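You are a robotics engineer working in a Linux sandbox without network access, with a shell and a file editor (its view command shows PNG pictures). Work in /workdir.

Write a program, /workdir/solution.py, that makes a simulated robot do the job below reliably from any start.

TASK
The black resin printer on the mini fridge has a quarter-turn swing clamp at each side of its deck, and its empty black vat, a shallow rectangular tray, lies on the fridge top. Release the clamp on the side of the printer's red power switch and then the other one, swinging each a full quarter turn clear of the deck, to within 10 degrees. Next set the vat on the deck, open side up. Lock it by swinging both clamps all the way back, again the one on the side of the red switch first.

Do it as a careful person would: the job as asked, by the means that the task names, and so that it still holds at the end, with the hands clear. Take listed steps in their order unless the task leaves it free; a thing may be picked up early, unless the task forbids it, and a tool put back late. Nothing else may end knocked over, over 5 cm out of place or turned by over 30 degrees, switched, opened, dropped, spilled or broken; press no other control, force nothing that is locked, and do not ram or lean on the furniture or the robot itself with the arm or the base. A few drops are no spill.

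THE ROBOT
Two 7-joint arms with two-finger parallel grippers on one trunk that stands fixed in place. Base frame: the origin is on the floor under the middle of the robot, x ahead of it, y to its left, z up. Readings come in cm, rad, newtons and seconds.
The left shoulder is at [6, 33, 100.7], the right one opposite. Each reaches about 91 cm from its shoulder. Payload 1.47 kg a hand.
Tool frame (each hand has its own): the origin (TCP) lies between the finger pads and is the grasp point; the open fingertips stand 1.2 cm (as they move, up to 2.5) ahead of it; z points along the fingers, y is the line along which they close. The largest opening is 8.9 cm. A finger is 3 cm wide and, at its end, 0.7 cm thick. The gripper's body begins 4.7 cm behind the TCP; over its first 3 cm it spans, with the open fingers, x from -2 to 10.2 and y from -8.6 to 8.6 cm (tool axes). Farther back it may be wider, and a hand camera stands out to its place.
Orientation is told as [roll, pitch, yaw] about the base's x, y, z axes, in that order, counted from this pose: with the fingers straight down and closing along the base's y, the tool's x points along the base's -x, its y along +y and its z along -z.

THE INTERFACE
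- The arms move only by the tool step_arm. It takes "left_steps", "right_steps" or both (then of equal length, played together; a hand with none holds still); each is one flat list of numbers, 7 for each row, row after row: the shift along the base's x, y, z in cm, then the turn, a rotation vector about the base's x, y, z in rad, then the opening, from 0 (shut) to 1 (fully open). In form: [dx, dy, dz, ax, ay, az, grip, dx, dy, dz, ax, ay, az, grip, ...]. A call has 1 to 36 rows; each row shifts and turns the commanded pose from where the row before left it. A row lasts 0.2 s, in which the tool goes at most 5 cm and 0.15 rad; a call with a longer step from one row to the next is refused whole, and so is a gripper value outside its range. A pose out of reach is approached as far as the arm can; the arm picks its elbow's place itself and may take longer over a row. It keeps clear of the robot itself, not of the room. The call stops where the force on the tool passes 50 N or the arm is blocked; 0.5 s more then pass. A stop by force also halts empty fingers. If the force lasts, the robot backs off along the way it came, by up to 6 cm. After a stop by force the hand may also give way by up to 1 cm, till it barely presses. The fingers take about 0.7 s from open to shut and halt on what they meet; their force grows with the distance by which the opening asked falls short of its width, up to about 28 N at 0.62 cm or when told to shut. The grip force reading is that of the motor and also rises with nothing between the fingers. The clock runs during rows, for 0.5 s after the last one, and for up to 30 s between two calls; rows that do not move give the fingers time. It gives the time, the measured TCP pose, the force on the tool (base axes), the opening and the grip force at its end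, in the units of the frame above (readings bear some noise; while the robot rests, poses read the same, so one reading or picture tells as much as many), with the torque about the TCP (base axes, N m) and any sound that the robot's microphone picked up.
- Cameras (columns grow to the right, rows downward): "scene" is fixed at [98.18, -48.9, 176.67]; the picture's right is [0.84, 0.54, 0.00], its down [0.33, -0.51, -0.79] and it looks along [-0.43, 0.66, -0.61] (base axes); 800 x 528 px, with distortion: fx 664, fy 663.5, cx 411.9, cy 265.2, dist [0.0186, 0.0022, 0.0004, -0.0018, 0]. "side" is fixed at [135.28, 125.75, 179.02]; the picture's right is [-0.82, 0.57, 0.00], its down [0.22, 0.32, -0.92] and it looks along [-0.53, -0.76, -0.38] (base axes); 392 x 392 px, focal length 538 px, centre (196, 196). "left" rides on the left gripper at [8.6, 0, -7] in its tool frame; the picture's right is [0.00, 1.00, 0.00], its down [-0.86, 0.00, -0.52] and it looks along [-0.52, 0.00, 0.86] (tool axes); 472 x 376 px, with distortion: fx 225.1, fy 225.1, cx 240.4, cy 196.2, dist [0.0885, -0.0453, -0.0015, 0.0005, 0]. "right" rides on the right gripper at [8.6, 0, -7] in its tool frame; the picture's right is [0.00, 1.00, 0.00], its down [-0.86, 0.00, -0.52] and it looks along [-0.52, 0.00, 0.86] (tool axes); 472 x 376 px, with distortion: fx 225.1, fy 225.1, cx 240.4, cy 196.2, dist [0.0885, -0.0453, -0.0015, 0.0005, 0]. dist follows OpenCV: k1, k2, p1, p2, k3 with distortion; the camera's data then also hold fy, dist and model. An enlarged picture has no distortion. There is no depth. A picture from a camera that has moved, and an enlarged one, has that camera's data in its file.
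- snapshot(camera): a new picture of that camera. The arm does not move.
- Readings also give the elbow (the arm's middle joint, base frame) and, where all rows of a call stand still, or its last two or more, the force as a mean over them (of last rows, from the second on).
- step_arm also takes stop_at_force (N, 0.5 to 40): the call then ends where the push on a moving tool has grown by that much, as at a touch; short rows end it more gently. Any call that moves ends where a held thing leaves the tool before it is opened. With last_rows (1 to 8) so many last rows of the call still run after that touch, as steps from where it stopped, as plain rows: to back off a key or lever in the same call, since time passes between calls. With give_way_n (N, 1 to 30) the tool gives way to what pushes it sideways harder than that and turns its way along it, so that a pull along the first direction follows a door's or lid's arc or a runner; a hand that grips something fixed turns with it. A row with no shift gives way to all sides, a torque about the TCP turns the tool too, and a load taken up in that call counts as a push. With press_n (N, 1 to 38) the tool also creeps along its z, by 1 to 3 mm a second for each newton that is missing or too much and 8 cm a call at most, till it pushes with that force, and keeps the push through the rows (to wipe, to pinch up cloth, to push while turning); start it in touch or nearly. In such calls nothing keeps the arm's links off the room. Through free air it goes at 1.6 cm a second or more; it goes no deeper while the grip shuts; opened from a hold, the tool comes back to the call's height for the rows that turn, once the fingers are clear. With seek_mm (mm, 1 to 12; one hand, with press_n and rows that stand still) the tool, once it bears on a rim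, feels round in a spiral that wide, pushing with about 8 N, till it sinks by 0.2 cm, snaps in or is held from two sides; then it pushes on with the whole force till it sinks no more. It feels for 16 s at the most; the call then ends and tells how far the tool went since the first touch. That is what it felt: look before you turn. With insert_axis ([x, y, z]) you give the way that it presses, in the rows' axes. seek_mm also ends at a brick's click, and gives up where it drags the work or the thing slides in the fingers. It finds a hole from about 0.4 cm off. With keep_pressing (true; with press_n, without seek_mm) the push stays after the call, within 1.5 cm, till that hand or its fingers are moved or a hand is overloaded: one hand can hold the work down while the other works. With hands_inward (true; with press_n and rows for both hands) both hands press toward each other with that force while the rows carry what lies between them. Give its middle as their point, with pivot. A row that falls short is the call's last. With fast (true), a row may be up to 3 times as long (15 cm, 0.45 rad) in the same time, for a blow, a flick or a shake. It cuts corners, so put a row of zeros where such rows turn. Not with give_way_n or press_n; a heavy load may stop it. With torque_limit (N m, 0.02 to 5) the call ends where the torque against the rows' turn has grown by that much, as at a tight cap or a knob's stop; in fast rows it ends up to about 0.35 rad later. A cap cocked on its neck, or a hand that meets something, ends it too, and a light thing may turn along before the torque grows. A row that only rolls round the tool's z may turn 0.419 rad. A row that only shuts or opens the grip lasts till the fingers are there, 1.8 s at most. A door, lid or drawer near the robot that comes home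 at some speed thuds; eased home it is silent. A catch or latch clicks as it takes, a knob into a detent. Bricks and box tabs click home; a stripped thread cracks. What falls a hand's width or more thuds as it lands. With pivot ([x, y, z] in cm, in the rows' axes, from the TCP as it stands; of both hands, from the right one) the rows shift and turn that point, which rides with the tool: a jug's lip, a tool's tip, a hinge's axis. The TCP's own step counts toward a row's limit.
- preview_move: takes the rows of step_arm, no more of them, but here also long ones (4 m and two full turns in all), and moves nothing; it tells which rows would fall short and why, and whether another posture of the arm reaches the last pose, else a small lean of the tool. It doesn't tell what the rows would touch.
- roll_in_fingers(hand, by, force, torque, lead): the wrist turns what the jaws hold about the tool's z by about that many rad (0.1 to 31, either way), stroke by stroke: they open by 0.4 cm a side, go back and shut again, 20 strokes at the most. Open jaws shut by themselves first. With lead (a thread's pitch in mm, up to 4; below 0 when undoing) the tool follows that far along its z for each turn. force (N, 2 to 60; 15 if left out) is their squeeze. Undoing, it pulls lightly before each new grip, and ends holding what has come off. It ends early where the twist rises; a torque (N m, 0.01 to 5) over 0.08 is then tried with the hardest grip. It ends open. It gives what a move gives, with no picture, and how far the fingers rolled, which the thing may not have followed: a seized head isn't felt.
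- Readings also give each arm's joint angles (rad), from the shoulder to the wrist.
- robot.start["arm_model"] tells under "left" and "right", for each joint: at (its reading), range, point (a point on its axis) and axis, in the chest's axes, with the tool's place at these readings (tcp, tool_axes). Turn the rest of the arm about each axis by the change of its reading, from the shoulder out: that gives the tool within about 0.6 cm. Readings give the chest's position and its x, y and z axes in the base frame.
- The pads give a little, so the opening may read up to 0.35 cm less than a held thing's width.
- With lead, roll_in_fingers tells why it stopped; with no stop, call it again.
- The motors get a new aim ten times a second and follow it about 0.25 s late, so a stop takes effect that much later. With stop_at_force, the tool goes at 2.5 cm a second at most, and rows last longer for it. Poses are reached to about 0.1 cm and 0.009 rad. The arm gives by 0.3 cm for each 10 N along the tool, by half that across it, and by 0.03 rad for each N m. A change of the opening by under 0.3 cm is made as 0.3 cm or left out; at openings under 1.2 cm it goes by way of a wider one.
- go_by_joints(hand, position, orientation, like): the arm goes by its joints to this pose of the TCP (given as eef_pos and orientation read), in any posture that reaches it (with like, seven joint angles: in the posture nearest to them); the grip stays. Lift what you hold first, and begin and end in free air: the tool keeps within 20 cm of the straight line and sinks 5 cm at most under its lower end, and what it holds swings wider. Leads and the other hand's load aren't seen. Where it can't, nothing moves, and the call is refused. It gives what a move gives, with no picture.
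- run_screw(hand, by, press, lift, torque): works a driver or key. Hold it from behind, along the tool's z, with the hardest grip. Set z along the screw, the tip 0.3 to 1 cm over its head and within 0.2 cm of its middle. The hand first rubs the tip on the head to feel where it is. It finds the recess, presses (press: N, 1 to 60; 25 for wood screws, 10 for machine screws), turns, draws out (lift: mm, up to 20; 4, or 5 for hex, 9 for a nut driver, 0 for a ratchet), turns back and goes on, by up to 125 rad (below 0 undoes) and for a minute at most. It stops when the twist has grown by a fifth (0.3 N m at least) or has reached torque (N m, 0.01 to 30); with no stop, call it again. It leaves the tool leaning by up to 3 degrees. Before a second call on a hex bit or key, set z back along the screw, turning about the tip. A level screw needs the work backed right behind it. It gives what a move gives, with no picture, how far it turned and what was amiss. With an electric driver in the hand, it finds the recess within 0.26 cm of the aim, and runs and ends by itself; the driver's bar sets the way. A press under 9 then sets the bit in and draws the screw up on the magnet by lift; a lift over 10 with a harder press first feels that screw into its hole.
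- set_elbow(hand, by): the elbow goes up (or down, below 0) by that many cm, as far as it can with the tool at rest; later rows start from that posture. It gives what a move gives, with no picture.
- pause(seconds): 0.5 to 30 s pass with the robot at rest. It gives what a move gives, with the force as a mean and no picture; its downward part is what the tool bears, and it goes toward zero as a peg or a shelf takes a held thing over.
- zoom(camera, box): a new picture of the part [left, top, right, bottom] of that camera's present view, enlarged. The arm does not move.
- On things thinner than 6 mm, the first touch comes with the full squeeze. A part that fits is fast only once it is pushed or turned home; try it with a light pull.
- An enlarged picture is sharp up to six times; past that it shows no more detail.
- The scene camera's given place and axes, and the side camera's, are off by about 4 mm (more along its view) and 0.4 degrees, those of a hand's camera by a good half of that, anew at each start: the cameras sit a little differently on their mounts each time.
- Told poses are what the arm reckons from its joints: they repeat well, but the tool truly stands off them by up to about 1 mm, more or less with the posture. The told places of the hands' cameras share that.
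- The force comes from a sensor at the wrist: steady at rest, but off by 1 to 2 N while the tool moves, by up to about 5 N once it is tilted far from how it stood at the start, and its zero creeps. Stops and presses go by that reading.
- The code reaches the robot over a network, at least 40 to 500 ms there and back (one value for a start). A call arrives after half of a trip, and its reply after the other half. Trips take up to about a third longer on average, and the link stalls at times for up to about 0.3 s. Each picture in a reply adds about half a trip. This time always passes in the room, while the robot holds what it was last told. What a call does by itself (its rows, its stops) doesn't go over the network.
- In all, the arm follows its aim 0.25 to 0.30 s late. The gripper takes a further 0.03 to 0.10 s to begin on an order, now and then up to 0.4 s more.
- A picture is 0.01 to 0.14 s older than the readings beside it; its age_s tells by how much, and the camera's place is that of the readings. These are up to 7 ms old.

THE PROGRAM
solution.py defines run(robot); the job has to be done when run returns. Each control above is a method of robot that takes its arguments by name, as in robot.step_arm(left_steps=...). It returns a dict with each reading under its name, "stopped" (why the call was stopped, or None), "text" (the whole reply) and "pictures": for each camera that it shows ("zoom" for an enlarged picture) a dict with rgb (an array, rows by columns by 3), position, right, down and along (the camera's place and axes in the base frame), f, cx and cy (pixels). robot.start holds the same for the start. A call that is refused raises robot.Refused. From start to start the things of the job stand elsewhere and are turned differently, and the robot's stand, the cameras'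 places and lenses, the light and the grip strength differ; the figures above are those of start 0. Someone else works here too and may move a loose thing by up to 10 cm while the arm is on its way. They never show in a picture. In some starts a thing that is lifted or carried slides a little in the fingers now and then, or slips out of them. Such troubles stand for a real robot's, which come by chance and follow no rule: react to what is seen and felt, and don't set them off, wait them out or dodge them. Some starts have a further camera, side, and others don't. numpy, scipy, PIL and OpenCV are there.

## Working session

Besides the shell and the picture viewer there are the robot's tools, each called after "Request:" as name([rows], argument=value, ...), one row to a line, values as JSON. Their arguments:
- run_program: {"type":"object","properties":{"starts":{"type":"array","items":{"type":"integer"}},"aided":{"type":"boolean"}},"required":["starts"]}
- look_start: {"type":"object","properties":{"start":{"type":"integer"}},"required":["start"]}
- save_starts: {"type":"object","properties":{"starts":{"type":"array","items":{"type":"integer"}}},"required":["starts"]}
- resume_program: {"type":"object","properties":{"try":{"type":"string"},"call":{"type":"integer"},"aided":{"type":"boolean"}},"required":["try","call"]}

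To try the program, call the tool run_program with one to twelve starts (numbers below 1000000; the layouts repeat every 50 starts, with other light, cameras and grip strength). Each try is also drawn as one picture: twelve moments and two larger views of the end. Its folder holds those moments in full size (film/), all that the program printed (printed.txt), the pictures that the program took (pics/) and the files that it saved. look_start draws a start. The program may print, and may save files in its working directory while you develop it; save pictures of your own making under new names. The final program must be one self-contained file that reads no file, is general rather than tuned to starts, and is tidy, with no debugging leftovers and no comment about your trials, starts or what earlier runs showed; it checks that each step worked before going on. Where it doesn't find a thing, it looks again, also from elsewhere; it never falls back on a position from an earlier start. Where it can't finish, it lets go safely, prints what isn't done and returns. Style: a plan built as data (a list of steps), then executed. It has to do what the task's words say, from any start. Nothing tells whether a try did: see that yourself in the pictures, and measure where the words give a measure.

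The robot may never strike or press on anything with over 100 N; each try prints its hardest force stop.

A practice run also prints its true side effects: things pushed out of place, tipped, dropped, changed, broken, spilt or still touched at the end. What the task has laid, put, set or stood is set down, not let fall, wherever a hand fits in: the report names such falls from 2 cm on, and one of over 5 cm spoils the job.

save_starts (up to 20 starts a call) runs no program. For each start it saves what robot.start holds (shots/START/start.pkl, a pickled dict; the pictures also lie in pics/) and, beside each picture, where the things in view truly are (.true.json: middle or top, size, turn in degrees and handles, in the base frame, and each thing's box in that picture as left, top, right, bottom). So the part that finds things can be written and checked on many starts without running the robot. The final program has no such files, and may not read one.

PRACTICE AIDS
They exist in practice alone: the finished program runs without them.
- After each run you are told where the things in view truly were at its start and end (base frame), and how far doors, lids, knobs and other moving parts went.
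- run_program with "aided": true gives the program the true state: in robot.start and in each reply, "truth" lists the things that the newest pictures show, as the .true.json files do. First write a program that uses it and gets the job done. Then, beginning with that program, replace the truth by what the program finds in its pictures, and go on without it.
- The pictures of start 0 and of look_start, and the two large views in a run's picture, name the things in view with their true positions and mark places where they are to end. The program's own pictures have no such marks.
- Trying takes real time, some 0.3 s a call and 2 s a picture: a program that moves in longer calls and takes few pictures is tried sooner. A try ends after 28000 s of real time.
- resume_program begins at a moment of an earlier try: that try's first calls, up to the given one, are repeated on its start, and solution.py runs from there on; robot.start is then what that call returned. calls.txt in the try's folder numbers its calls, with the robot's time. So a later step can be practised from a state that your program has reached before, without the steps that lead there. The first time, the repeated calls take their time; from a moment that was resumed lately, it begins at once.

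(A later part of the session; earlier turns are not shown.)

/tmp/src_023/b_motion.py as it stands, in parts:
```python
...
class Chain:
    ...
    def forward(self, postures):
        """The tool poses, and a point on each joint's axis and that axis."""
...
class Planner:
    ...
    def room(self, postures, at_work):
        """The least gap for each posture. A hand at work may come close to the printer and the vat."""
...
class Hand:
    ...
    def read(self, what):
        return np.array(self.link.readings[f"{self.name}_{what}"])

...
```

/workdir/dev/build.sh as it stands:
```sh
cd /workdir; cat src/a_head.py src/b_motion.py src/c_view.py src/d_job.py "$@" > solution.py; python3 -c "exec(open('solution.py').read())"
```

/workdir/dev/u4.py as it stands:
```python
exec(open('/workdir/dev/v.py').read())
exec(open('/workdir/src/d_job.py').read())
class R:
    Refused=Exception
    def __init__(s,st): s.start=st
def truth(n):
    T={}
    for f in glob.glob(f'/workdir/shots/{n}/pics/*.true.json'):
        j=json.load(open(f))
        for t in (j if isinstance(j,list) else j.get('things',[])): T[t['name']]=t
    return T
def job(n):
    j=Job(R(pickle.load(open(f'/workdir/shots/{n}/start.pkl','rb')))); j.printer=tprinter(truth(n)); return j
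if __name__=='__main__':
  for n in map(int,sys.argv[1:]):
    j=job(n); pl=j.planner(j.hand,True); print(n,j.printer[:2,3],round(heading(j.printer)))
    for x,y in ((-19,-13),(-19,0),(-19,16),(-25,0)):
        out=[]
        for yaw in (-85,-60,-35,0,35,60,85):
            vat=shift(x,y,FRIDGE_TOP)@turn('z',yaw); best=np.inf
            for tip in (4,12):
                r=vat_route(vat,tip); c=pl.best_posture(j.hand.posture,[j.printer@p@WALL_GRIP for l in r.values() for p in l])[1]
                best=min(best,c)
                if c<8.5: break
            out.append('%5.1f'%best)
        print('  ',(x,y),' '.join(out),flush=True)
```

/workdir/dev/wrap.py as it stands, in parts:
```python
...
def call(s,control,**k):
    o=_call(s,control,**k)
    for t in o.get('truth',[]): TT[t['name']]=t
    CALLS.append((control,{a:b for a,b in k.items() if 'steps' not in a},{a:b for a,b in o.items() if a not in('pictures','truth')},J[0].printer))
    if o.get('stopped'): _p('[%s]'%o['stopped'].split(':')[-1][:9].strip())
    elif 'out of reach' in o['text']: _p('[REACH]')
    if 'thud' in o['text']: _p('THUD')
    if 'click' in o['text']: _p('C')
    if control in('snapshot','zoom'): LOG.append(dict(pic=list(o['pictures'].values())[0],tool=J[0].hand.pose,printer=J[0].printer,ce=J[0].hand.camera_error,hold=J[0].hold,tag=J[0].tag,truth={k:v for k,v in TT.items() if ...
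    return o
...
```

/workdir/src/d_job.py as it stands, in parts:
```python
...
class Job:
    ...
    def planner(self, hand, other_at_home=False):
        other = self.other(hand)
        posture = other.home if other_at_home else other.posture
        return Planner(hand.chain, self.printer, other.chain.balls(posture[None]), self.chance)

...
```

Request:
run_program(starts=[20], aided=true)

```text
start 20: the program ran to its end; ended at 178 s after 105 calls; force stops 0; side effects: none; picture: runs/025_start20/film.png
truly, at the start (base frame, cm): left vat clamp middle [64.4, 19.3, 110.8], turned to 0.0 degrees (shut 0.0, open 90.0); right vat clamp middle [65.5, 0.6, 110.8], turned to 0.0 degrees (shut 0.0, open 90.0); resin vat middle [45.3, 14.8, 91.5], turned -109.0 degrees; resin printer deck top [65.0, 9.9, 106.6], turned -86.0 degrees; spider figure middle [47.7, -31.2, 116.2], turned -87.0 degrees; wolf figure middle [48.2, -39.7, 116.7], turned -61.0 degrees; tree figure middle [58.5, -28.5, 118.6], turned -70.0 degrees; tower figure middle [59.0, -37.0, 118.4], turned -75.0 degrees; robot figure middle [49.2, -56.7, 117.0], turned -82.0 degrees; tower figure middle [59.6, -45.5, 118.4], turned -103.0 degrees; spider figure middle [58.9, -34.5, 140.2], turned -76.0 degrees; golem figure middle [47.7, -31.2, 94.0], turned -86.0 degrees; wolf figure middle [59.2, -22.5, 140.7], turned -116.0 degrees; dragon figure middle [48.2, -39.7, 94.5], turned -87.0 degrees; dragon figure middle [48.7, -48.2, 94.5], turned -87.0 degrees; spider figure middle [58.5, -28.5, 93.8], turned -78.0 degrees
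truly, at the end (base frame, cm): left vat clamp middle [64.2, 19.5, 110.8], turned to 90.0 degrees (shut 0.0, open 90.0); right vat clamp middle [65.4, 0.3, 110.8], turned to 90.0 degrees (shut 0.0, open 90.0); resin vat middle [45.3, 14.8, 91.5], turned -109.0 degrees; resin printer deck top [65.0, 9.9, 106.6], turned -86.0 degrees; spider figure middle [47.7, -31.2, 116.2], turned -87.0 degrees; resin printer power switch middle [55.3, 15.4, 94.1], turned to -12.0 degrees (shut -12.0, open 12.0); wolf figure middle [48.2, -39.7, 116.7], turned -61.0 degrees; resin printer print key middle [56.0, 4.4, 101.0], slid to -0.0 (shut 0.0, open 0.3); resin printer home key middle [56.0, 4.4, 97.5], slid to -0.0 (shut 0.0, open 0.3); resin printer tank clean key middle [56.0, 4.4, 94.0], slid to -0.0 (shut 0.0, open 0.3); tree figure middle [58.5, -28.5, 118.6], turned -70.0 degrees; tower figure middle [59.0, -37.0, 118.4], turned -75.0 degrees; resin printer middle [67.2, 10.1, 111.2], turned -86.0 degrees; robot figure middle [49.2, -56.7, 117.0], turned -82.0 degrees; tower figure middle [59.6, -45.5, 118.4], turned -103.0 degrees; spider figure middle [58.9, -34.5, 140.2], turned -76.0 degrees
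truly, parts that move: left vat clamp turns from 0 (shut) to 90 (open) degrees: 0 at the start, 0 to 90 on the way, 90 at the end; right vat clamp turns from 0 (shut) to 90 (open) degrees: 0 at the start, 0 to 90 on the way, 90 at the end; resin printer plate knob turns from 0 (shut) to 120 (open) degrees: 0 at the start, 0 to 0 on the way, 0 at the end; resin printer build plate slides from 0 (shut) to 176 (open) mm: 0.9 at the start, 0.9 to 1.5 on the way, 1.5 at the end; resin printer print key slides from 0 (shut) to 3 (open) mm: -0 at the start, -0 to -0 on the way, -0 at the end; resin printer power switch turns from -12 (shut) to 12 (open) degrees: -12 at the start, -12 to -12 on the way, -12 at the end; resin printer home key slides from 0 (shut) to 3 (open) mm: -0 at the start, -0 to -0 on the way, -0 at the end; resin printer tank clean key slides from 0 (shut) to 3 (open) mm: -0 at the start, -0 to -0 on the way, -0 at the end
P 0.1,-0.04 cam 0.2,-0.1,-0.3 
S1 ('l', 5, 62) w2.39 90 w1.37 feel True 90 
S-1 ('l', -32, 7) w2.36 78 90 w1.37 feel True 90 
fridge -19.3,6.1 -23 c0.48 e 0,0,0 
FAILED set the vat on the deck enough
```

```bash
cd /workdir && sed -n 82,118p runs/024_start20/calls.txt | awk '{printf "%s %.1f %s; ", $1, $2-p, substr($4,1,2); p=$2}'; cat > solution.py <<'E'
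def run(robot):
    s=robot.start
    print(s.get('stopped'), s['left_eef_pos'], s['left_joint angles'], s['left_elbow'], s['left_wrist_force'], s['left_ft_torque'])
E
python3 -c "
from PIL import Image
im=Image.open('runs/024_start20/film/07_170s.png'); print(im.size)"
```

```text
82 146.3 st; 83 2.1 go; 84 1.2 go; 85 2.0 go; 86 2.4 go; 87 1.9 go; 88 1.4 go; 89 1.5 go; 90 2.1 go; 91 1.3 go; 92 1.3 go; 93 1.8 st; 94 0.2 sn; 95 4.4 go; 96 1.6 go; 97 1.5 go; 98 1.4 go; 99 1.4 go; 100 1.4 go; 101 0.2 zo; 102 3.3 go; 103 1.4 go; 104 1.9 st; 105 0.2 sn; 106 3.4 st; 107 1.7 st; 108 2.3 st; 109 2.3 st; 110 2.8 st; 111 0.1 sn; 112 5.9 st; 113 0.2 sn; 114 4.8 st; 115 0.1 sn; 116 1.9 st; 117 3.1 st; 118 0.2 sn; (640, 400)
```

Request:
resume_program(try="024_start20", call=85)

```text
start 20: the program ran to its end; ended at 152 s after 0 calls; force stops 0; side effects: none; picture: runs/026_start20/film.png
truly, at the start (base frame, cm): left vat clamp middle [64.4, 19.3, 110.8], turned to 0.0 degrees (shut 0.0, open 90.0); right vat clamp middle [65.5, 0.6, 110.8], turned to 0.0 degrees (shut 0.0, open 90.0); resin vat middle [45.3, 14.8, 91.5], turned -109.0 degrees; resin printer deck top [65.0, 9.9, 106.6], turned -86.0 degrees; spider figure middle [47.7, -31.2, 116.2], turned -87.0 degrees; wolf figure middle [48.2, -39.7, 116.7], turned -61.0 degrees; tree figure middle [58.5, -28.5, 118.6], turned -70.0 degrees; tower figure middle [59.0, -37.0, 118.4], turned -75.0 degrees; robot figure middle [49.2, -56.7, 117.0], turned -82.0 degrees; tower figure middle [59.6, -45.5, 118.4], turned -103.0 degrees; spider figure middle [58.9, -34.5, 140.2], turned -76.0 degrees; golem figure middle [47.7, -31.2, 94.0], turned -86.0 degrees; wolf figure middle [59.2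, -22.5, 140.7], turned -116.0 degrees; dragon figure middle [48.2, -39.7, 94.5], turned -87.0 degrees; dragon figure middle [48.7, -48.2, 94.5], turned -87.0 degrees; spider figure middle [58.5, -28.5, 93.8], turned -78.0 degrees
truly, at the end (base frame, cm): left vat clamp middle [64.2, 19.5, 110.8], turned to 90.0 degrees (shut 0.0, open 90.0); right vat clamp middle [65.4, 0.4, 110.8], turned to 89.4 degrees (shut 0.0, open 90.0); resin vat middle [45.3, 14.8, 91.5], turned -109.0 degrees; resin printer deck top [65.0, 9.9, 106.6], turned -86.0 degrees; spider figure middle [47.7, -31.2, 116.2], turned -87.0 degrees; wolf figure middle [48.2, -39.7, 116.7], turned -61.0 degrees; resin printer plate knob middle [65.2, 10.0, 131.5], turned to 0.0 degrees (shut 0.0, open 120.0); tree figure middle [58.5, -28.5, 118.6], turned -70.0 degrees; resin printer build plate middle [66.7, 10.1, 127.0], slid to 0.15 (shut 0.0, open 17.6); tower figure middle [59.0, -37.0, 118.4], turned -75.0 degrees; robot figure middle [49.2, -56.7, 117.0], turned -82.0 degrees; tower figure middle [59.6, -45.5, 118.4], turned -103.0 degrees; spider figure middle [58.9, -34.5, 140.2], turned -76.0 degrees; resin printer print key middle [56.0, 4.4, 101.0], slid to -0.0 (shut 0.0, open 0.3); golem figure middle [47.7, -31.2, 94.0], turned -86.0 degrees; wolf figure middle [59.2, -22.5, 140.7], turned -116.0 degrees
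truly, parts that move: left vat clamp turns from 0 (shut) to 90 (open) degrees: 0 at the start, 0 to 90 on the way, 90 at the end; right vat clamp turns from 0 (shut) to 90 (open) degrees: 0 at the start, 0 to 90 on the way, 89.4 at the end; resin printer plate knob turns from 0 (shut) to 120 (open) degrees: 0 at the start, 0 to 0 on the way, 0 at the end; resin printer build plate slides from 0 (shut) to 176 (open) mm: 0.9 at the start, 0.9 to 1.5 on the way, 1.5 at the end; resin printer print key slides from 0 (shut) to 3 (open) mm: -0 at the start, -0 to -0 on the way, -0 at the end; resin printer power switch turns from -12 (shut) to 12 (open) degrees: -12 at the start, -12 to -12 on the way, -12 at the end; resin printer home key slides from 0 (shut) to 3 (open) mm: -0 at the start, -0 to -0 on the way, -0 at the end; resin printer tank clean key slides from 0 (shut) to 3 (open) mm: -0 at the start, -0 to -0 on the way, -0 at the end
None [40.7, 4.43, 129.33] [-0.674, 0.826, 2.484, 1.876, -1.546, 1.93, 2.04] [22.6, 42.2, 123.6] [-0.4, 0.5, 0.7] [-0.03, 0.05, -0.06]
```

Request:
resume_program(try="024_start20", call=86)

```text
start 20: the program ran to its end; ended at 154 s after 0 calls; force stops 0; side effects: none; picture: runs/027_start20/film.png
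truly, at the start (base frame, cm): left vat clamp middle [64.4, 19.3, 110.8], turned to 0.0 degrees (shut 0.0, open 90.0); right vat clamp middle [65.5, 0.6, 110.8], turned to 0.0 degrees (shut 0.0, open 90.0); resin vat middle [45.3, 14.8, 91.5], turned -109.0 degrees; resin printer deck top [65.0, 9.9, 106.6], turned -86.0 degrees; spider figure middle [47.7, -31.2, 116.2], turned -87.0 degrees; wolf figure middle [48.2, -39.7, 116.7], turned -61.0 degrees; tree figure middle [58.5, -28.5, 118.6], turned -70.0 degrees; tower figure middle [59.0, -37.0, 118.4], turned -75.0 degrees; robot figure middle [49.2, -56.7, 117.0], turned -82.0 degrees; tower figure middle [59.6, -45.5, 118.4], turned -103.0 degrees; spider figure middle [58.9, -34.5, 140.2], turned -76.0 degrees; golem figure middle [47.7, -31.2, 94.0], turned -86.0 degrees; wolf figure middle [59.2, -22.5, 140.7], turned -116.0 degrees; dragon figure middle [48.2, -39.7, 94.5], turned -87.0 degrees; dragon figure middle [48.7, -48.2, 94.5], turned -87.0 degrees; spider figure middle [58.5, -28.5, 93.8], turned -78.0 degrees
truly, at the end (base frame, cm): left vat clamp middle [64.2, 19.5, 110.8], turned to 90.0 degrees (shut 0.0, open 90.0); right vat clamp middle [65.4, 0.4, 110.8], turned to 89.4 degrees (shut 0.0, open 90.0); resin vat middle [45.3, 14.8, 91.5], turned -109.0 degrees; resin printer deck top [65.0, 9.9, 106.6], turned -86.0 degrees; resin printer plate knob middle [65.2, 10.0, 131.5], turned to 0.0 degrees (shut 0.0, open 120.0); spider figure middle [47.7, -31.2, 116.2], turned -87.0 degrees; wolf figure middle [48.2, -39.7, 116.7], turned -61.0 degrees; resin printer build plate middle [66.7, 10.1, 127.0], slid to 0.15 (shut 0.0, open 17.6); wolf figure middle [59.2, -22.5, 140.7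], turned -116.0 degrees; tree figure middle [58.5, -28.5, 118.6], turned -70.0 degrees; tower figure middle [59.0, -37.0, 118.4], turned -75.0 degrees; robot figure middle [49.2, -56.7, 117.0], turned -82.0 degrees; tower figure middle [59.6, -45.5, 118.4], turned -103.0 degrees; spider figure middle [58.9, -34.5, 140.2], turned -76.0 degrees; resin printer print key middle [56.0, 4.4, 101.0], slid to -0.0 (shut 0.0, open 0.3); golem figure middle [47.7, -31.2, 94.0], turned -86.0 degrees
truly, parts that move: left vat clamp turns from 0 (shut) to 90 (open) degrees: 0 at the start, 0 to 90 on the way, 90 at the end; right vat clamp turns from 0 (shut) to 90 (open) degrees: 0 at the start, 0 to 89.4 on the way, 89.4 at the end; resin printer plate knob turns from 0 (shut) to 120 (open) degrees: 0 at the start, 0 to 0 on the way, 0 at the end; resin printer build plate slides from 0 (shut) to 176 (open) mm: 1.5 at the start, 1.5 to 1.5 on the way, 1.5 at the end; resin printer print key slides from 0 (shut) to 3 (open) mm: -0 at the start, -0 to -0 on the way, -0 at the end
None [51.72, 1.48, 132.81] [0.089, -0.166, 0.798, 1.759, -1.375, 1.14, 2.14] [4.4, 29.4, 130.2] [-0.5, 0.7, 1.7] [-0.09, 0.22, -0.11]
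```

Request:
resume_program(try="024_start20", call=89)

```text
start 20: the program ran to its end; ended at 159 s after 0 calls; force stops 0; side effects: none; picture: runs/028_start20/film.png
truly, at the start (base frame, cm): left vat clamp middle [64.4, 19.3, 110.8], turned to 0.0 degrees (shut 0.0, open 90.0); right vat clamp middle [65.5, 0.6, 110.8], turned to 0.0 degrees (shut 0.0, open 90.0); resin vat middle [45.3, 14.8, 91.5], turned -109.0 degrees; resin printer deck top [65.0, 9.9, 106.6], turned -86.0 degrees; spider figure middle [47.7, -31.2, 116.2], turned -87.0 degrees; wolf figure middle [48.2, -39.7, 116.7], turned -61.0 degrees; tree figure middle [58.5, -28.5, 118.6], turned -70.0 degrees; tower figure middle [59.0, -37.0, 118.4], turned -75.0 degrees; robot figure middle [49.2, -56.7, 117.0], turned -82.0 degrees; tower figure middle [59.6, -45.5, 118.4], turned -103.0 degrees; spider figure middle [58.9, -34.5, 140.2], turned -76.0 degrees; golem figure middle [47.7, -31.2, 94.0], turned -86.0 degrees; wolf figure middle [59.2, -22.5, 140.7], turned -116.0 degrees; dragon figure middle [48.2, -39.7, 94.5], turned -87.0 degrees; dragon figure middle [48.7, -48.2, 94.5], turned -87.0 degrees; spider figure middle [58.5, -28.5, 93.8], turned -78.0 degrees
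truly, at the end (base frame, cm): left vat clamp middle [64.2, 19.5, 110.8], turned to 90.0 degrees (shut 0.0, open 90.0); right vat clamp middle [65.4, 0.4, 110.8], turned to 89.4 degrees (shut 0.0, open 90.0); resin vat middle [45.3, 14.8, 91.5], turned -109.0 degrees; resin printer deck top [65.0, 9.9, 106.6], turned -86.0 degrees; spider figure middle [47.7, -31.2, 116.2], turned -87.0 degrees; wolf figure middle [48.2, -39.7, 116.7], turned -61.0 degrees; resin printer plate knob middle [65.2, 10.0, 131.5], turned to 0.0 degrees (shut 0.0, open 120.0); resin printer build plate middle [66.7, 10.1, 127.0], slid to 0.15 (shut 0.0, open 17.6); tree figure middle [58.5, -28.5, 118.6], turned -70.0 degrees; tower figure middle [59.0, -37.0, 118.4], turned -75.0 degrees; robot figure middle [49.2, -56.7, 117.0], turned -82.0 degrees; tower figure middle [59.6, -45.5, 118.4], turned -103.0 degrees; spider figure middle [58.9, -34.5, 140.2], turned -76.0 degrees; golem figure middle [47.7, -31.2, 94.0], turned -86.0 degrees; wolf figure middle [59.2, -22.5, 140.7], turned -116.0 degrees; dragon figure middle [48.2, -39.7, 94.5], turned -87.0 degrees
truly, parts that move: left vat clamp turns from 0 (shut) to 90 (open) degrees: 0 at the start, 0 to 90 on the way, 90 at the end; right vat clamp turns from 0 (shut) to 90 (open) degrees: 0 at the start, 0 to 89.4 on the way, 89.4 at the end; resin printer plate knob turns from 0 (shut) to 120 (open) degrees: 0 at the start, 0 to 0 on the way, 0 at the end; resin printer build plate slides from 0 (shut) to 176 (open) mm: 1.5 at the start, 1.5 to 1.5 on the way, 1.5 at the end; resin printer print key slides from 0 (shut) to 3 (open) mm: -0 at the start, -0 to -0 on the way, -0 at the end; resin printer home key slides from 0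 (shut) to 3 (open) mm: -0 at the start, -0 to -0 on the way, -0 at the end
None [49.66, 27.09, 130.99] [-0.405, -0.834, 0.37, 2.349, -1.733, 0.148, 1.969] [-10.2, 24.0, 124.0] [-0.6, 0.8, 2.2] [-0.09, 0.31, -0.15]
```

Request:
resume_program(try="024_start20", call=90)

```text
start 20: the program ran to its end; ended at 161 s after 0 calls; force stops 0; side effects: none; picture: runs/029_start20/film.png
truly, at the start (base frame, cm): left vat clamp middle [64.4, 19.3, 110.8], turned to 0.0 degrees (shut 0.0, open 90.0); right vat clamp middle [65.5, 0.6, 110.8], turned to 0.0 degrees (shut 0.0, open 90.0); resin vat middle [45.3, 14.8, 91.5], turned -109.0 degrees; resin printer deck top [65.0, 9.9, 106.6], turned -86.0 degrees; spider figure middle [47.7, -31.2, 116.2], turned -87.0 degrees; wolf figure middle [48.2, -39.7, 116.7], turned -61.0 degrees; tree figure middle [58.5, -28.5, 118.6], turned -70.0 degrees; tower figure middle [59.0, -37.0, 118.4], turned -75.0 degrees; robot figure middle [49.2, -56.7, 117.0], turned -82.0 degrees; tower figure middle [59.6, -45.5, 118.4], turned -103.0 degrees; spider figure middle [58.9, -34.5, 140.2], turned -76.0 degrees; golem figure middle [47.7, -31.2, 94.0], turned -86.0 degrees; wolf figure middle [59.2, -22.5, 140.7], turned -116.0 degrees; dragon figure middle [48.2, -39.7, 94.5], turned -87.0 degrees; dragon figure middle [48.7, -48.2, 94.5], turned -87.0 degrees; spider figure middle [58.5, -28.5, 93.8], turned -78.0 degrees
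truly, at the end (base frame, cm): left vat clamp middle [64.2, 19.5, 110.8], turned to 90.0 degrees (shut 0.0, open 90.0); right vat clamp middle [65.4, 0.4, 110.8], turned to 89.4 degrees (shut 0.0, open 90.0); resin vat middle [45.3, 14.8, 91.5], turned -109.0 degrees; resin printer deck top [65.0, 9.9, 106.6], turned -86.0 degrees; spider figure middle [47.7, -31.2, 116.2], turned -87.0 degrees; wolf figure middle [48.2, -39.7, 116.7], turned -61.0 degrees; resin printer plate knob middle [65.2, 10.0, 131.5], turned to 0.0 degrees (shut 0.0, open 120.0); resin printer build plate middle [66.7, 10.1, 127.0], slid to 0.15 (shut 0.0, open 17.6); tree figure middle [58.5, -28.5, 118.6], turned -70.0 degrees; tower figure middle [59.0, -37.0, 118.4], turned -75.0 degrees; robot figure middle [49.2, -56.7, 117.0], turned -82.0 degrees; tower figure middle [59.6, -45.5, 118.4], turned -103.0 degrees; spider figure middle [58.9, -34.5, 140.2], turned -76.0 degrees; resin printer print key middle [56.0, 4.4, 101.0], slid to -0.0 (shut 0.0, open 0.3); resin printer power switch middle [55.3, 15.4, 94.1], turned to -12.0 degrees (shut -12.0, open 12.0); golem figure middle [47.7, -31.2, 94.0], turned -86.0 degrees
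truly, parts that move: left vat clamp turns from 0 (shut) to 90 (open) degrees: 0 at the start, 0 to 90 on the way, 90 at the end; right vat clamp turns from 0 (shut) to 90 (open) degrees: 0 at the start, 0 to 89.4 on the way, 89.4 at the end; resin printer plate knob turns from 0 (shut) to 120 (open) degrees: 0 at the start, 0 to 0 on the way, 0 at the end; resin printer build plate slides from 0 (shut) to 176 (open) mm: 1.5 at the start, 1.5 to 1.5 on the way, 1.5 at the end; resin printer print key slides from 0 (shut) to 3 (open) mm: -0 at the start, -0 to -0 on the way, -0 at the end; resin printer home key slides from 0 (shut) to 3 (open) mm: -0 at the start, -0 to -0 on the way, -0 at the end; resin printer power switch turns from -12 (shut) to 12 (open) degrees: -12 at the start, -12 to -12 on the way, -12 at the end
None [48.32, 24.53, 124.19] [-0.354, -0.784, 0.209, 2.407, -1.798, -0.257, 1.789] [-9.6, 26.1, 125.1] [-0.3, 0.6, 1.4] [-0.01, 0.18, -0.09]
```

```bash
cd /workdir && cat > solution.py <<'E'
def run(robot):
    s=robot.start
    print(s.get('stopped','nokey'), s['text'][:200], s['left_eef_pos'], s['left_orientation'], s['left_joint angles'], s['left_elbow'])
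E
cat runs/024_start20/printed.txt | head -5; cat runs/029_start20/calls.txt | tail -3
```

```text
P 0.05,-0.04 cam 0.2,-0.1,-0.3 
S1 ('l', 5, 62) w2.39 90 w1.37 feel True 90 
S-1 ('l', -32, 7) w2.36 77 90 w1.37 feel True 89 [the forc] 
fridge -19.3,6 -23 c0.47 e 0,0,0 take True tip4 c0.60 <0,0,0 c0.35 h1.4> <0,0,0 c0.46 h1.4> <0,0,0 c0.39 h1.4> bring True FAULT back [the forc] <0,0,0 c0.40 h0.0> 
deck 0.58,0.02,0.18 y-0.3 t3.2 c0.42 e 0,0,0.1 take True tip4 c0.47 <0,0,0 c0.39 h1.3> <0,0,0 c0.38 h1.4> bring True [the forc] <0,0,0 c0.42 h0.0> 
88 157.1 s go_by_joints
89 158.5 s go_by_joints
90 160.7 s go_by_joints
```

Request:
resume_program(try="024_start20", call=87)

```text
start 20: the program ran to its end; ended at 156 s after 0 calls; force stops 0; side effects: none; picture: runs/030_start20/film.png
truly, at the start (base frame, cm): left vat clamp middle [64.4, 19.3, 110.8], turned to 0.0 degrees (shut 0.0, open 90.0); right vat clamp middle [65.5, 0.6, 110.8], turned to 0.0 degrees (shut 0.0, open 90.0); resin vat middle [45.3, 14.8, 91.5], turned -109.0 degrees; resin printer deck top [65.0, 9.9, 106.6], turned -86.0 degrees; spider figure middle [47.7, -31.2, 116.2], turned -87.0 degrees; wolf figure middle [48.2, -39.7, 116.7], turned -61.0 degrees; tree figure middle [58.5, -28.5, 118.6], turned -70.0 degrees; tower figure middle [59.0, -37.0, 118.4], turned -75.0 degrees; robot figure middle [49.2, -56.7, 117.0], turned -82.0 degrees; tower figure middle [59.6, -45.5, 118.4], turned -103.0 degrees; spider figure middle [58.9, -34.5, 140.2], turned -76.0 degrees; golem figure middle [47.7, -31.2, 94.0], turned -86.0 degrees; wolf figure middle [59.2, -22.5, 140.7], turned -116.0 degrees; dragon figure middle [48.2, -39.7, 94.5], turned -87.0 degrees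; dragon figure middle [48.7, -48.2, 94.5], turned -87.0 degrees; spider figure middle [58.5, -28.5, 93.8], turned -78.0 degrees
truly, at the end (base frame, cm): left vat clamp middle [64.2, 19.5, 110.8], turned to 90.0 degrees (shut 0.0, open 90.0); right vat clamp middle [65.4, 0.4, 110.8], turned to 89.4 degrees (shut 0.0, open 90.0); resin vat middle [45.3, 14.8, 91.5], turned -109.0 degrees; resin printer deck top [65.0, 9.9, 106.6], turned -86.0 degrees; spider figure middle [47.7, -31.2, 116.2], turned -87.0 degrees; resin printer plate knob middle [65.2, 10.0, 131.5], turned to 0.0 degrees (shut 0.0, open 120.0); wolf figure middle [48.2, -39.7, 116.7], turned -61.0 degrees; resin printer build plate middle [66.7, 10.1, 127.0], slid to 0.15 (shut 0.0, open 17.6); wolf figure middle [59.2, -22.5, 140.7], turned -116.0 degrees; tree figure middle [58.5, -28.5, 118.6], turned -70.0 degrees; tower figure middle [59.0, -37.0, 118.4], turned -75.0 degrees; resin printer print key middle [56.0, 4.4, 101.0], slid to -0.0 (shut 0.0, open 0.3); robot figure middle [49.2, -56.7, 117.0], turned -82.0 degrees; tower figure middle [59.6, -45.5, 118.4], turned -103.0 degrees; resin printer home key middle [56.0, 4.4, 97.5], slid to -0.0 (shut 0.0, open 0.3); spider figure middle [58.9, -34.5, 140.2], turned -76.0 degrees
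truly, parts that move: left vat clamp turns from 0 (shut) to 90 (open) degrees: 0 at the start, 0 to 90 on the way, 90 at the end; right vat clamp turns from 0 (shut) to 90 (open) degrees: 0 at the start, 0 to 89.4 on the way, 89.4 at the end; resin printer plate knob turns from 0 (shut) to 120 (open) degrees: 0 at the start, 0 to 0 on the way, 0 at the end; resin printer build plate slides from 0 (shut) to 176 (open) mm: 1.5 at the start, 1.5 to 1.5 on the way, 1.5 at the end; resin printer print key slides from 0 (shut) to 3 (open) mm: -0 at the start, -0 to -0 on the way, -0 at the end; resin printer home key slides from 0 (shut) to 3 (open) mm: -0 at the start, -0 to -0 on the way, -0 at the end
None clock: 155.6
left_eef_pos: [51.25, -1.1, 127.83]
left_orientation: [1.703, 1.443, -1.323]
left_wrist_force: [-0.5, 0.7, 2.0]
left_ft_torque: [-0.04, 0.29, -0.11]
left_gripper_width: 4.2
left_grasp_for [51.25, -1.1, 127.83] [1.703, 1.443, -1.323] [-0.052, -0.269, 0.881, 1.972, -1.56, 0.906, 1.997] [1.7, 28.7, 129.8]
```

Request:
resume_program(try="024_start20", call=84)

```text
start 20: the program ran to its end; ended at 150 s after 0 calls; force stops 0; side effects: none; picture: runs/031_start20/film.png
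truly, at the start (base frame, cm): left vat clamp middle [64.4, 19.3, 110.8], turned to 0.0 degrees (shut 0.0, open 90.0); right vat clamp middle [65.5, 0.6, 110.8], turned to 0.0 degrees (shut 0.0, open 90.0); resin vat middle [45.3, 14.8, 91.5], turned -109.0 degrees; resin printer deck top [65.0, 9.9, 106.6], turned -86.0 degrees; spider figure middle [47.7, -31.2, 116.2], turned -87.0 degrees; wolf figure middle [48.2, -39.7, 116.7], turned -61.0 degrees; tree figure middle [58.5, -28.5, 118.6], turned -70.0 degrees; tower figure middle [59.0, -37.0, 118.4], turned -75.0 degrees; robot figure middle [49.2, -56.7, 117.0], turned -82.0 degrees; tower figure middle [59.6, -45.5, 118.4], turned -103.0 degrees; spider figure middle [58.9, -34.5, 140.2], turned -76.0 degrees; golem figure middle [47.7, -31.2, 94.0], turned -86.0 degrees; wolf figure middle [59.2, -22.5, 140.7], turned -116.0 degrees; dragon figure middle [48.2, -39.7, 94.5], turned -87.0 degrees; dragon figure middle [48.7, -48.2, 94.5], turned -87.0 degrees; spider figure middle [58.5, -28.5, 93.8], turned -78.0 degrees
truly, at the end (base frame, cm): left vat clamp middle [64.2, 19.5, 110.8], turned to 90.0 degrees (shut 0.0, open 90.0); right vat clamp middle [65.4, 0.4, 110.8], turned to 89.4 degrees (shut 0.0, open 90.0); resin vat middle [45.3, 14.8, 91.5], turned -109.0 degrees; resin printer deck top [65.0, 9.9, 106.6], turned -86.0 degrees; spider figure middle [47.7, -31.2, 116.2], turned -87.0 degrees; wolf figure middle [48.2, -39.7, 116.7], turned -61.0 degrees; resin printer print key middle [56.0, 4.4, 101.0], slid to -0.0 (shut 0.0, open 0.3); tree figure middle [58.5, -28.5, 118.6], turned -70.0 degrees; tower figure middle [59.0, -37.0, 118.4], turned -75.0 degrees; resin printer home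 key middle [56.0, 4.4, 97.5], slid to -0.0 (shut 0.0, open 0.3); resin printer plate knob middle [65.2, 10.0, 131.5], turned to 0.0 degrees (shut 0.0, open 120.0); resin printer build plate middle [66.7, 10.1, 127.0], slid to 0.15 (shut 0.0, open 17.6); robot figure middle [49.2, -56.7, 117.0], turned -82.0 degrees; tower figure middle [59.6, -45.5, 118.4], turned -103.0 degrees; resin printer tank clean key middle [56.0, 4.4, 94.0], slid to -0.0 (shut 0.0, open 0.3); spider figure middle [58.9, -34.5, 140.2], turned -76.0 degrees
truly, parts that move: left vat clamp turns from 0 (shut) to 90 (open) degrees: 0 at the start, 0 to 90 on the way, 90 at the end; right vat clamp turns from 0 (shut) to 90 (open) degrees: 0 at the start, 0 to 90 on the way, 89.4 at the end; resin printer plate knob turns from 0 (shut) to 120 (open) degrees: 0 at the start, 0 to 0 on the way, 0 at the end; resin printer build plate slides from 0 (shut) to 176 (open) mm: 0.9 at the start, 0.9 to 1.5 on the way, 1.5 at the end; resin printer print key slides from 0 (shut) to 3 (open) mm: -0 at the start, -0 to -0 on the way, -0 at the end; resin printer power switch turns from -12 (shut) to 12 (open) degrees: -12 at the start, -12 to -12 on the way, -12 at the end; resin printer home key slides from 0 (shut) to 3 (open) mm: -0 at the start, -0 to -0 on the way, -0 at the end; resin printer tank clean key slides from 0 (shut) to 3 (open) mm: -0 at the start, -0 to -0 on the way, -0 at the end
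None clock: 149.6
left_eef_pos: [40.5, -0.01, 120.76]
left_orientation: [0.157, 1.157, -2.806]
left_wrist_force: [-0.4, 0.6, 0.9]
left_ft_torque: [-0.07, 0.11, -0.1]
left_gripper_width: 4.2
left_grasp_forc [40.5, -0.01, 120.76] [0.157, 1.157, -2.806] [-0.604, 0.654, 2.248, 2.051, -1.621, 1.894, 1.819] [20.8, 38.3, 126.0]
```

```bash
cd /workdir && cat > dev/u8.py <<'E'
__name__='x'
exec(open('/workdir/dev/u4.py').read())
j=job(20); pl=j.planner(j.hand,True)
a=np.array([-0.674, 0.826, 2.484, 1.876, -1.546, 1.93, 2.04]); b=np.array([0.089, -0.166, 0.798, 1.759, -1.375, 1.14, 2.14])
for t in np.arange(0,2.01,0.125):
    q=(a+t*(b-a))[None]; T,P,_=pl.chain.forward(q); print(t,q[0],T[0,:3,3],P[0,3],'%.1f'%pl.room(q,False)[0])
C=pickle.load(open('runs/025_start20/calls.pkl','rb'))
q=None
for i,(c,k,o,P) in enumerate(C):
    if c=='go_by_joints':
        d=np.abs(np.array(o[k['hand']+'_joint angles'])-k['like']).max()
        if d>0.15: print(i,np.array(q),np.array(k['like']),np.array(o['left_joint angles']))
    q=o.get('left_joint angles',q)
E
python3 dev/u8.py
```

```text
0.0 [-0.67  0.83  2.48  1.88 -1.55  1.93  2.04] [ 40.7    4.45 129.37] [ 22.63  42.17 123.62] 10.4
0.125 [-0.58  0.7   2.27  1.86 -1.52  1.83  2.05] [ 41.64  -0.89 124.53] [ 21.86  38.57 125.27] 6.4
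0.25 [-0.48  0.58  2.06  1.85 -1.5   1.73  2.06] [ 42.85  -4.32 120.34] [ 20.48  35.37 126.6 ] 2.4
0.375 [-0.39  0.45  1.85  1.83 -1.48  1.63  2.08] [ 44.49  -6.08 117.49] [ 18.59  32.69 127.67] 0.1
0.5 [-0.29  0.33  1.64  1.82 -1.46  1.53  2.09] [ 46.51  -6.5  116.46] [ 16.27  30.62 128.54] -0.7
0.625 [-0.2   0.21  1.43  1.8  -1.44  1.44  2.1 ] [ 48.63  -5.86 117.54] [ 13.6   29.21 129.23] -0.3
0.75 [-0.1   0.08  1.22  1.79 -1.42  1.34  2.12] [ 50.49  -4.33 120.8 ] [ 10.68  28.52 129.75] 1.1
0.875 [-0.01 -0.04  1.01  1.77 -1.4   1.24  2.13] [ 51.64  -1.92 126.01] [  7.59  28.56 130.09] 3.5
1.0 [ 0.09 -0.17  0.8   1.76 -1.38  1.14  2.14] [ 51.74   1.5  132.74] [  4.44  29.36 130.2 ] 7.0
1.125 [ 0.18 -0.29  0.59  1.74 -1.35  1.04  2.15] [ 50.61   6.19 140.33] [  1.35  30.91 130.03] 9.8
1.25 [ 0.28 -0.41  0.38  1.73 -1.33  0.94  2.17] [ 48.29  12.43 147.98] [ -1.57  33.16 129.49] 12.9
1.375 [ 0.38 -0.54  0.17  1.72 -1.31  0.84  2.18] [ 45.06  20.4  154.8 ] [ -4.15  36.07 128.51] 12.4
1.5 [ 0.47 -0.66 -0.04  1.7  -1.29  0.74  2.19] [ 41.47  30.14 159.92] [ -6.26  39.5  127.03] 9.8
1.625 [ 0.57 -0.79 -0.26  1.69 -1.27  0.65  2.2 ] [ 38.15  41.37 162.55] [ -7.76  43.31 125.  ] 7.8
1.75 [ 0.66 -0.91 -0.47  1.67 -1.25  0.55  2.22] [ 35.82  53.55 162.08] [ -8.54  47.3  122.38] 6.7
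1.875 [ 0.76 -1.03 -0.68  1.66 -1.23  0.45  2.23] [ 35.03  65.81 158.16] [ -8.53  51.24 119.2 ] 4.0
2.0 [ 0.85 -1.16 -0.89  1.64 -1.2   0.35  2.24] [ 36.13  77.1  150.71] [ -7.73  54.88 115.49] -6.4
1 [ 0.66 -0.3  -0.15  1.23  0.28  2.03 -2.24] [ 0.48 -0.45 -0.14  1.63  0.61  1.58 -1.99] [-0.42 -0.48  0.34  1.59  0.97  1.85 -2.21]
55 [-1.64  0.82  2.    1.42 -1.67  0.28  1.85] [-1.42  1.27  2.24  1.87 -1.79  0.61  2.1 ] [-1.71  0.88  2.05  1.87 -1.47  0.17  2.15]
56 [-1.71  0.88  2.05  1.87 -1.47  0.17  2.15] [-1.21  1.71  2.45  2.33 -1.88  0.92  2.36] [-1.94  0.94  2.27  2.29 -1.47 -0.03  2.52]
```

View /workdir/runs/024_start20/film.png

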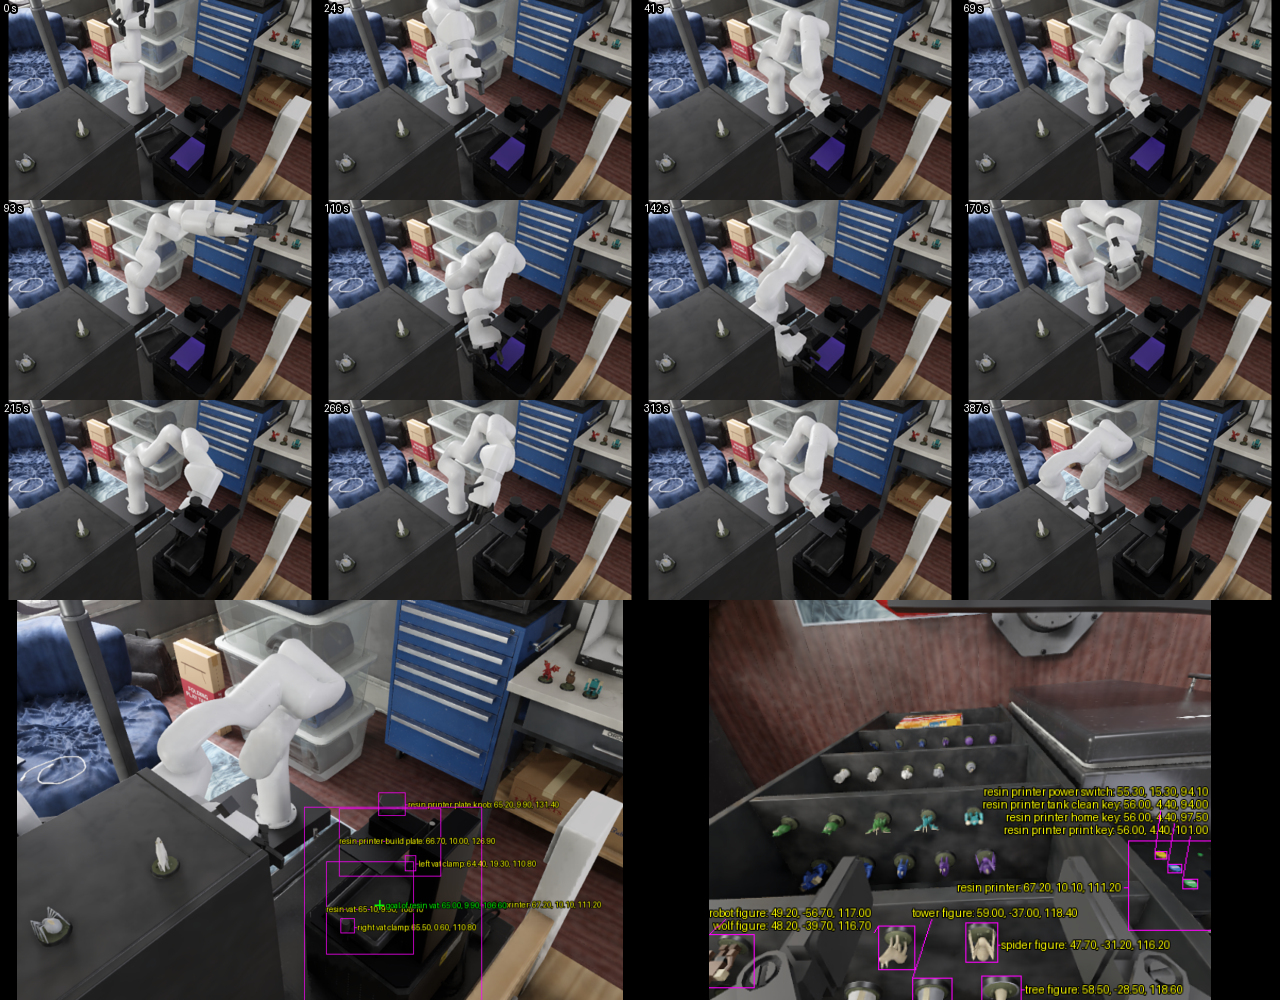

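Request:
resume_program(try="024_start20", call=117)

```text
start 20: the program ran to its end; ended at 213 s after 0 calls; force stops 0; side effects: vat is still touched; picture: runs/032_start20/film.png
truly, at the start (base frame, cm): left vat clamp middle [64.4, 19.3, 110.8], turned to 0.0 degrees (shut 0.0, open 90.0); right vat clamp middle [65.5, 0.6, 110.8], turned to 0.0 degrees (shut 0.0, open 90.0); resin vat middle [45.3, 14.8, 91.5], turned -109.0 degrees; resin printer deck top [65.0, 9.9, 106.6], turned -86.0 degrees; spider figure middle [47.7, -31.2, 116.2], turned -87.0 degrees; wolf figure middle [48.2, -39.7, 116.7], turned -61.0 degrees; tree figure middle [58.5, -28.5, 118.6], turned -70.0 degrees; tower figure middle [59.0, -37.0, 118.4], turned -75.0 degrees; robot figure middle [49.2, -56.7, 117.0], turned -82.0 degrees; tower figure middle [59.6, -45.5, 118.4], turned -103.0 degrees; spider figure middle [58.9, -34.5, 140.2], turned -76.0 degrees; golem figure middle [47.7, -31.2, 94.0], turned -86.0 degrees; wolf figure middle [59.2, -22.5, 140.7], turned -116.0 degrees; dragon figure middle [48.2, -39.7, 94.5], turned -87.0 degrees; dragon figure middle [48.7, -48.2, 94.5], turned -87.0 degrees; spider figure middle [58.5, -28.5, 93.8], turned -78.0 degrees
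truly, at the end (base frame, cm): left vat clamp middle [64.2, 19.5, 110.8], turned to 90.0 degrees (shut 0.0, open 90.0); right vat clamp middle [65.4, 0.4, 110.8], turned to 89.4 degrees (shut 0.0, open 90.0); resin vat middle [65.1, 10.0, 109.2], turned -87.0 degrees; resin printer deck top [65.0, 9.9, 106.6], turned -86.0 degrees; resin printer print key middle [56.0, 4.4, 101.0], slid to -0.0 (shut 0.0, open 0.3); resin printer middle [67.2, 10.1, 111.2], turned -86.0 degrees; resin printer home key middle [56.0, 4.4, 97.5], slid to -0.0 (shut 0.0, open 0.3); spider figure middle [47.7, -31.2, 116.2], turned -87.0 degrees; resin printer tank clean key middle [56.0, 4.4, 94.0], slid to -0.0 (shut 0.0, open 0.3); resin printer power switch middle [55.3, 15.4, 94.1], turned to -12.0 degrees (shut -12.0, open 12.0); wolf figure middle [48.2, -39.7, 116.7], turned -61.0 degrees; resin printer build plate middle [66.7, 10.1, 127.0], slid to 0.15 (shut 0.0, open 17.6); resin printer plate knob middle [65.2, 10.0, 131.5], turned to 0.0 degrees (shut 0.0, open 120.0); tree figure middle [58.5, -28.5, 118.6], turned -70.0 degrees; tower figure middle [59.0, -37.0, 118.4], turned -75.0 degrees; robot figure middle [49.2, -56.7, 117.0], turned -82.0 degrees
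truly, parts that move: left vat clamp turns from 0 (shut) to 90 (open) degrees: 0 at the start, 0 to 90 on the way, 90 at the end; right vat clamp turns from 0 (shut) to 90 (open) degrees: 0 at the start, 0 to 89.4 on the way, 89.4 at the end; resin printer plate knob turns from 0 (shut) to 120 (open) degrees: 0 at the start, 0 to 0 on the way, 0 at the end; resin printer build plate slides from 0 (shut) to 176 (open) mm: 1.5 at the start, 1.5 to 1.5 on the way, 1.5 at the end; resin printer print key slides from 0 (shut) to 3 (open) mm: -0 at the start, -0 to -0 on the way, -0 at the end; resin printer power switch turns from -12 (shut) to 12 (open) degrees: -12 at the start, -12 to -12 on the way, -12 at the end; resin printer home key slides from 0 (shut) to 3 (open) mm: -0 at the start, -0 to -0 on the way, -0 at the end; resin printer tank clean key slides from 0 (shut) to 3 (open) mm: -0 at the start, -0 to -0 on the way, -0 at the end
stopped in row 12 (left hand): the force on the tool changed by as much as was asked; the commanded pose now lies on the row's line, as far along as the tool got clock: 213.0
left_eef_pos: [59.52, 9.61, 110.22]
left_orientation: [-0.302, 0.796, 1.414]
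left_wrist_force: [0.8, -0.4, -2.2]
left_ft_torque: [0.01, 0.2, -0.07]
left_gripper_width: 0.8
left_grasp_forc [59.52, 9.61, 110.22] [-0.302, 0.796, 1.414] [2.026, -0.808, -1.438, 1.873, -0.22, 0.787, -1.112] [19.8, 49.3, 121.5]
```

```bash
cd /workdir && paste <(sed -n 79,102p runs/024_start20/calls.txt) <(sed -n 79,102p runs/032_start20/calls.txt) | awk '{printf "%s %s %.1f/%.1f; ", $1, substr($4,1,2), $2-p, $6-q; p=$2; q=$6}'; echo; sed -n 79,105p runs/025_start20/calls.txt | awk '{printf "%s %.1f %s; ", $1, $2-p, substr($4,1,2); p=$2}'; ls runs/024_start20/pics | tr '\n' ' ' | sed 's/[0-9]*_[a-z]*.json//g'
```

```text
79 st 140.4/140.4; 80 st 1.5/1.5; 81 st 1.5/1.5; 82 st 2.9/2.9; 83 go 2.1/2.1; 84 go 1.2/1.2; 85 go 2.0/2.0; 86 go 2.4/2.4; 87 go 1.9/1.9; 88 go 1.4/1.4; 89 go 1.5/1.5; 90 go 2.1/1.9; 91 go 1.3/1.4; 92 go 1.3/1.3; 93 st 1.8/1.8; 94 sn 0.2/0.2; 95 go 4.4/4.4; 96 go 1.6/1.6; 97 go 1.5/1.6; 98 go 1.4/1.4; 99 go 1.4/1.5; 100 go 1.4/1.5; 101 zo 0.2/0.2; 102 go 3.3/3.3; 
79 138.5 st; 80 1.5 st; 81 1.5 st; 82 2.9 st; 83 1.8 go; 84 1.5 go; 85 1.4 go; 86 1.8 go; 87 1.2 go; 88 1.4 go; 89 1.2 go; 90 1.4 go; 91 2.1 go; 92 2.1 go; 93 1.5 go; 94 1.4 go; 95 1.4 go; 96 1.7 st; 97 0.2 sn; 98 4.3 go; 99 1.5 go; 100 1.5 go; 101 1.4 go; 102 1.5 go; 103 1.4 go; 104 0.1 zo;  000_left.png  000_right.png  000_scene.png  000_side.png  007_left.png  008_zoom.png  014_zoom.png  028_zoom.png  118_left.png  126_zoom.png  131_left.png  138_left.png  141_left.png  143_left.png  146_left.png  159_zoom.png  166_left.png  170_left.png  173_left.png  176_left.png  189_zoom.png 
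```

Request:
resume_program(try="024_start20", call=83)

```text
start 20: the program ran to its end; ended at 148 s after 0 calls; force stops 0; side effects: none; picture: runs/033_start20/film.png
truly, at the start (base frame, cm): left vat clamp middle [64.4, 19.3, 110.8], turned to 0.0 degrees (shut 0.0, open 90.0); right vat clamp middle [65.5, 0.6, 110.8], turned to 0.0 degrees (shut 0.0, open 90.0); resin vat middle [45.3, 14.8, 91.5], turned -109.0 degrees; resin printer deck top [65.0, 9.9, 106.6], turned -86.0 degrees; spider figure middle [47.7, -31.2, 116.2], turned -87.0 degrees; wolf figure middle [48.2, -39.7, 116.7], turned -61.0 degrees; tree figure middle [58.5, -28.5, 118.6], turned -70.0 degrees; tower figure middle [59.0, -37.0, 118.4], turned -75.0 degrees; robot figure middle [49.2, -56.7, 117.0], turned -82.0 degrees; tower figure middle [59.6, -45.5, 118.4], turned -103.0 degrees; spider figure middle [58.9, -34.5, 140.2], turned -76.0 degrees; golem figure middle [47.7, -31.2, 94.0], turned -86.0 degrees; wolf figure middle [59.2, -22.5, 140.7], turned -116.0 degrees; dragon figure middle [48.2, -39.7, 94.5], turned -87.0 degrees; dragon figure middle [48.7, -48.2, 94.5], turned -87.0 degrees; spider figure middle [58.5, -28.5, 93.8], turned -78.0 degrees
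truly, at the end (base frame, cm): left vat clamp middle [64.2, 19.5, 110.8], turned to 90.0 degrees (shut 0.0, open 90.0); right vat clamp middle [65.4, 0.4, 110.8], turned to 89.4 degrees (shut 0.0, open 90.0); resin vat middle [45.3, 14.8, 91.5], turned -109.0 degrees; resin printer deck top [65.0, 9.9, 106.6], turned -86.0 degrees; resin printer print key middle [56.0, 4.4, 101.0], slid to -0.0 (shut 0.0, open 0.3); resin printer home key middle [56.0, 4.4, 97.5], slid to -0.0 (shut 0.0, open 0.3); spider figure middle [47.7, -31.2, 116.2], turned -87.0 degrees; wolf figure middle [48.2, -39.7, 116.7], turned -61.0 degrees; resin printer tank clean key middle [56.0, 4.4, 94.0], slid to -0.0 (shut 0.0, open 0.3); resin printer power switch middle [55.3, 15.4, 94.1], turned to -12.0 degrees (shut -12.0, open 12.0); resin printer middle [67.2, 10.1, 111.2], turned -86.0 degrees; tree figure middle [58.5, -28.5, 118.6], turned -70.0 degrees; tower figure middle [59.0, -37.0, 118.4], turned -75.0 degrees; resin printer build plate middle [66.7, 10.1, 127.0], slid to 0.15 (shut 0.0, open 17.6); robot figure middle [49.2, -56.7, 117.0], turned -82.0 degrees; tower figure middle [59.6, -45.5, 118.4], turned -103.0 degrees
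truly, parts that move: left vat clamp turns from 0 (shut) to 90 (open) degrees: 0 at the start, 0 to 90 on the way, 90 at the end; right vat clamp turns from 0 (shut) to 90 (open) degrees: 0 at the start, 0 to 90 on the way, 89.4 at the end; resin printer plate knob turns from 0 (shut) to 120 (open) degrees: 0 at the start, 0 to 0 on the way, 0 at the end; resin printer build plate slides from 0 (shut) to 176 (open) mm: 0.9 at the start, 0.9 to 1.5 on the way, 1.5 at the end; resin printer print key slides from 0 (shut) to 3 (open) mm: -0 at the start, -0 to -0 on the way, -0 at the end; resin printer power switch turns from -12 (shut) to 12 (open) degrees: -12 at the start, -12 to -12 on the way, -12 at the end; resin printer home key slides from 0 (shut) to 3 (open) mm: -0 at the start, -0 to -0 on the way, -0 at the end; resin printer tank clean key slides from 0 (shut) to 3 (open) mm: -0 at the start, -0 to -0 on the way, -0 at the end
None clock: 148.4
left_eef_pos: [44.53, 3.78, 109.2]
left_orientation: [-1.033, 1.007, 2.411]
left_wrist_force: [-0.9, 1.0, 1.6]
left_ft_torque: [-0.14, 0.16, -0.17]
left_gripper_width: 4.2
left_grasp_forc [44.53, 3.78, 109.2] [-1.033, 1.007, 2.411] [-0.703, 0.389, 1.998, 2.238, -1.576, 1.712, 1.609] [16.0, 35.3, 128.6]
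```

```bash
cd /workdir && sh dev/build.sh dev/wrap.py && sed -i "s/\[:9\].strip())/[:30].replace(' the force on the tool','').strip())/" dev/wrap.py && sh dev/build.sh dev/wrap.py && grep -n "stopped" dev/wrap.py
```

```text
12:    if o.get('stopped'): _p('[%s]'%o['stopped'].split(':')[-1][:30].replace(' the force on the tool','').strip())
```

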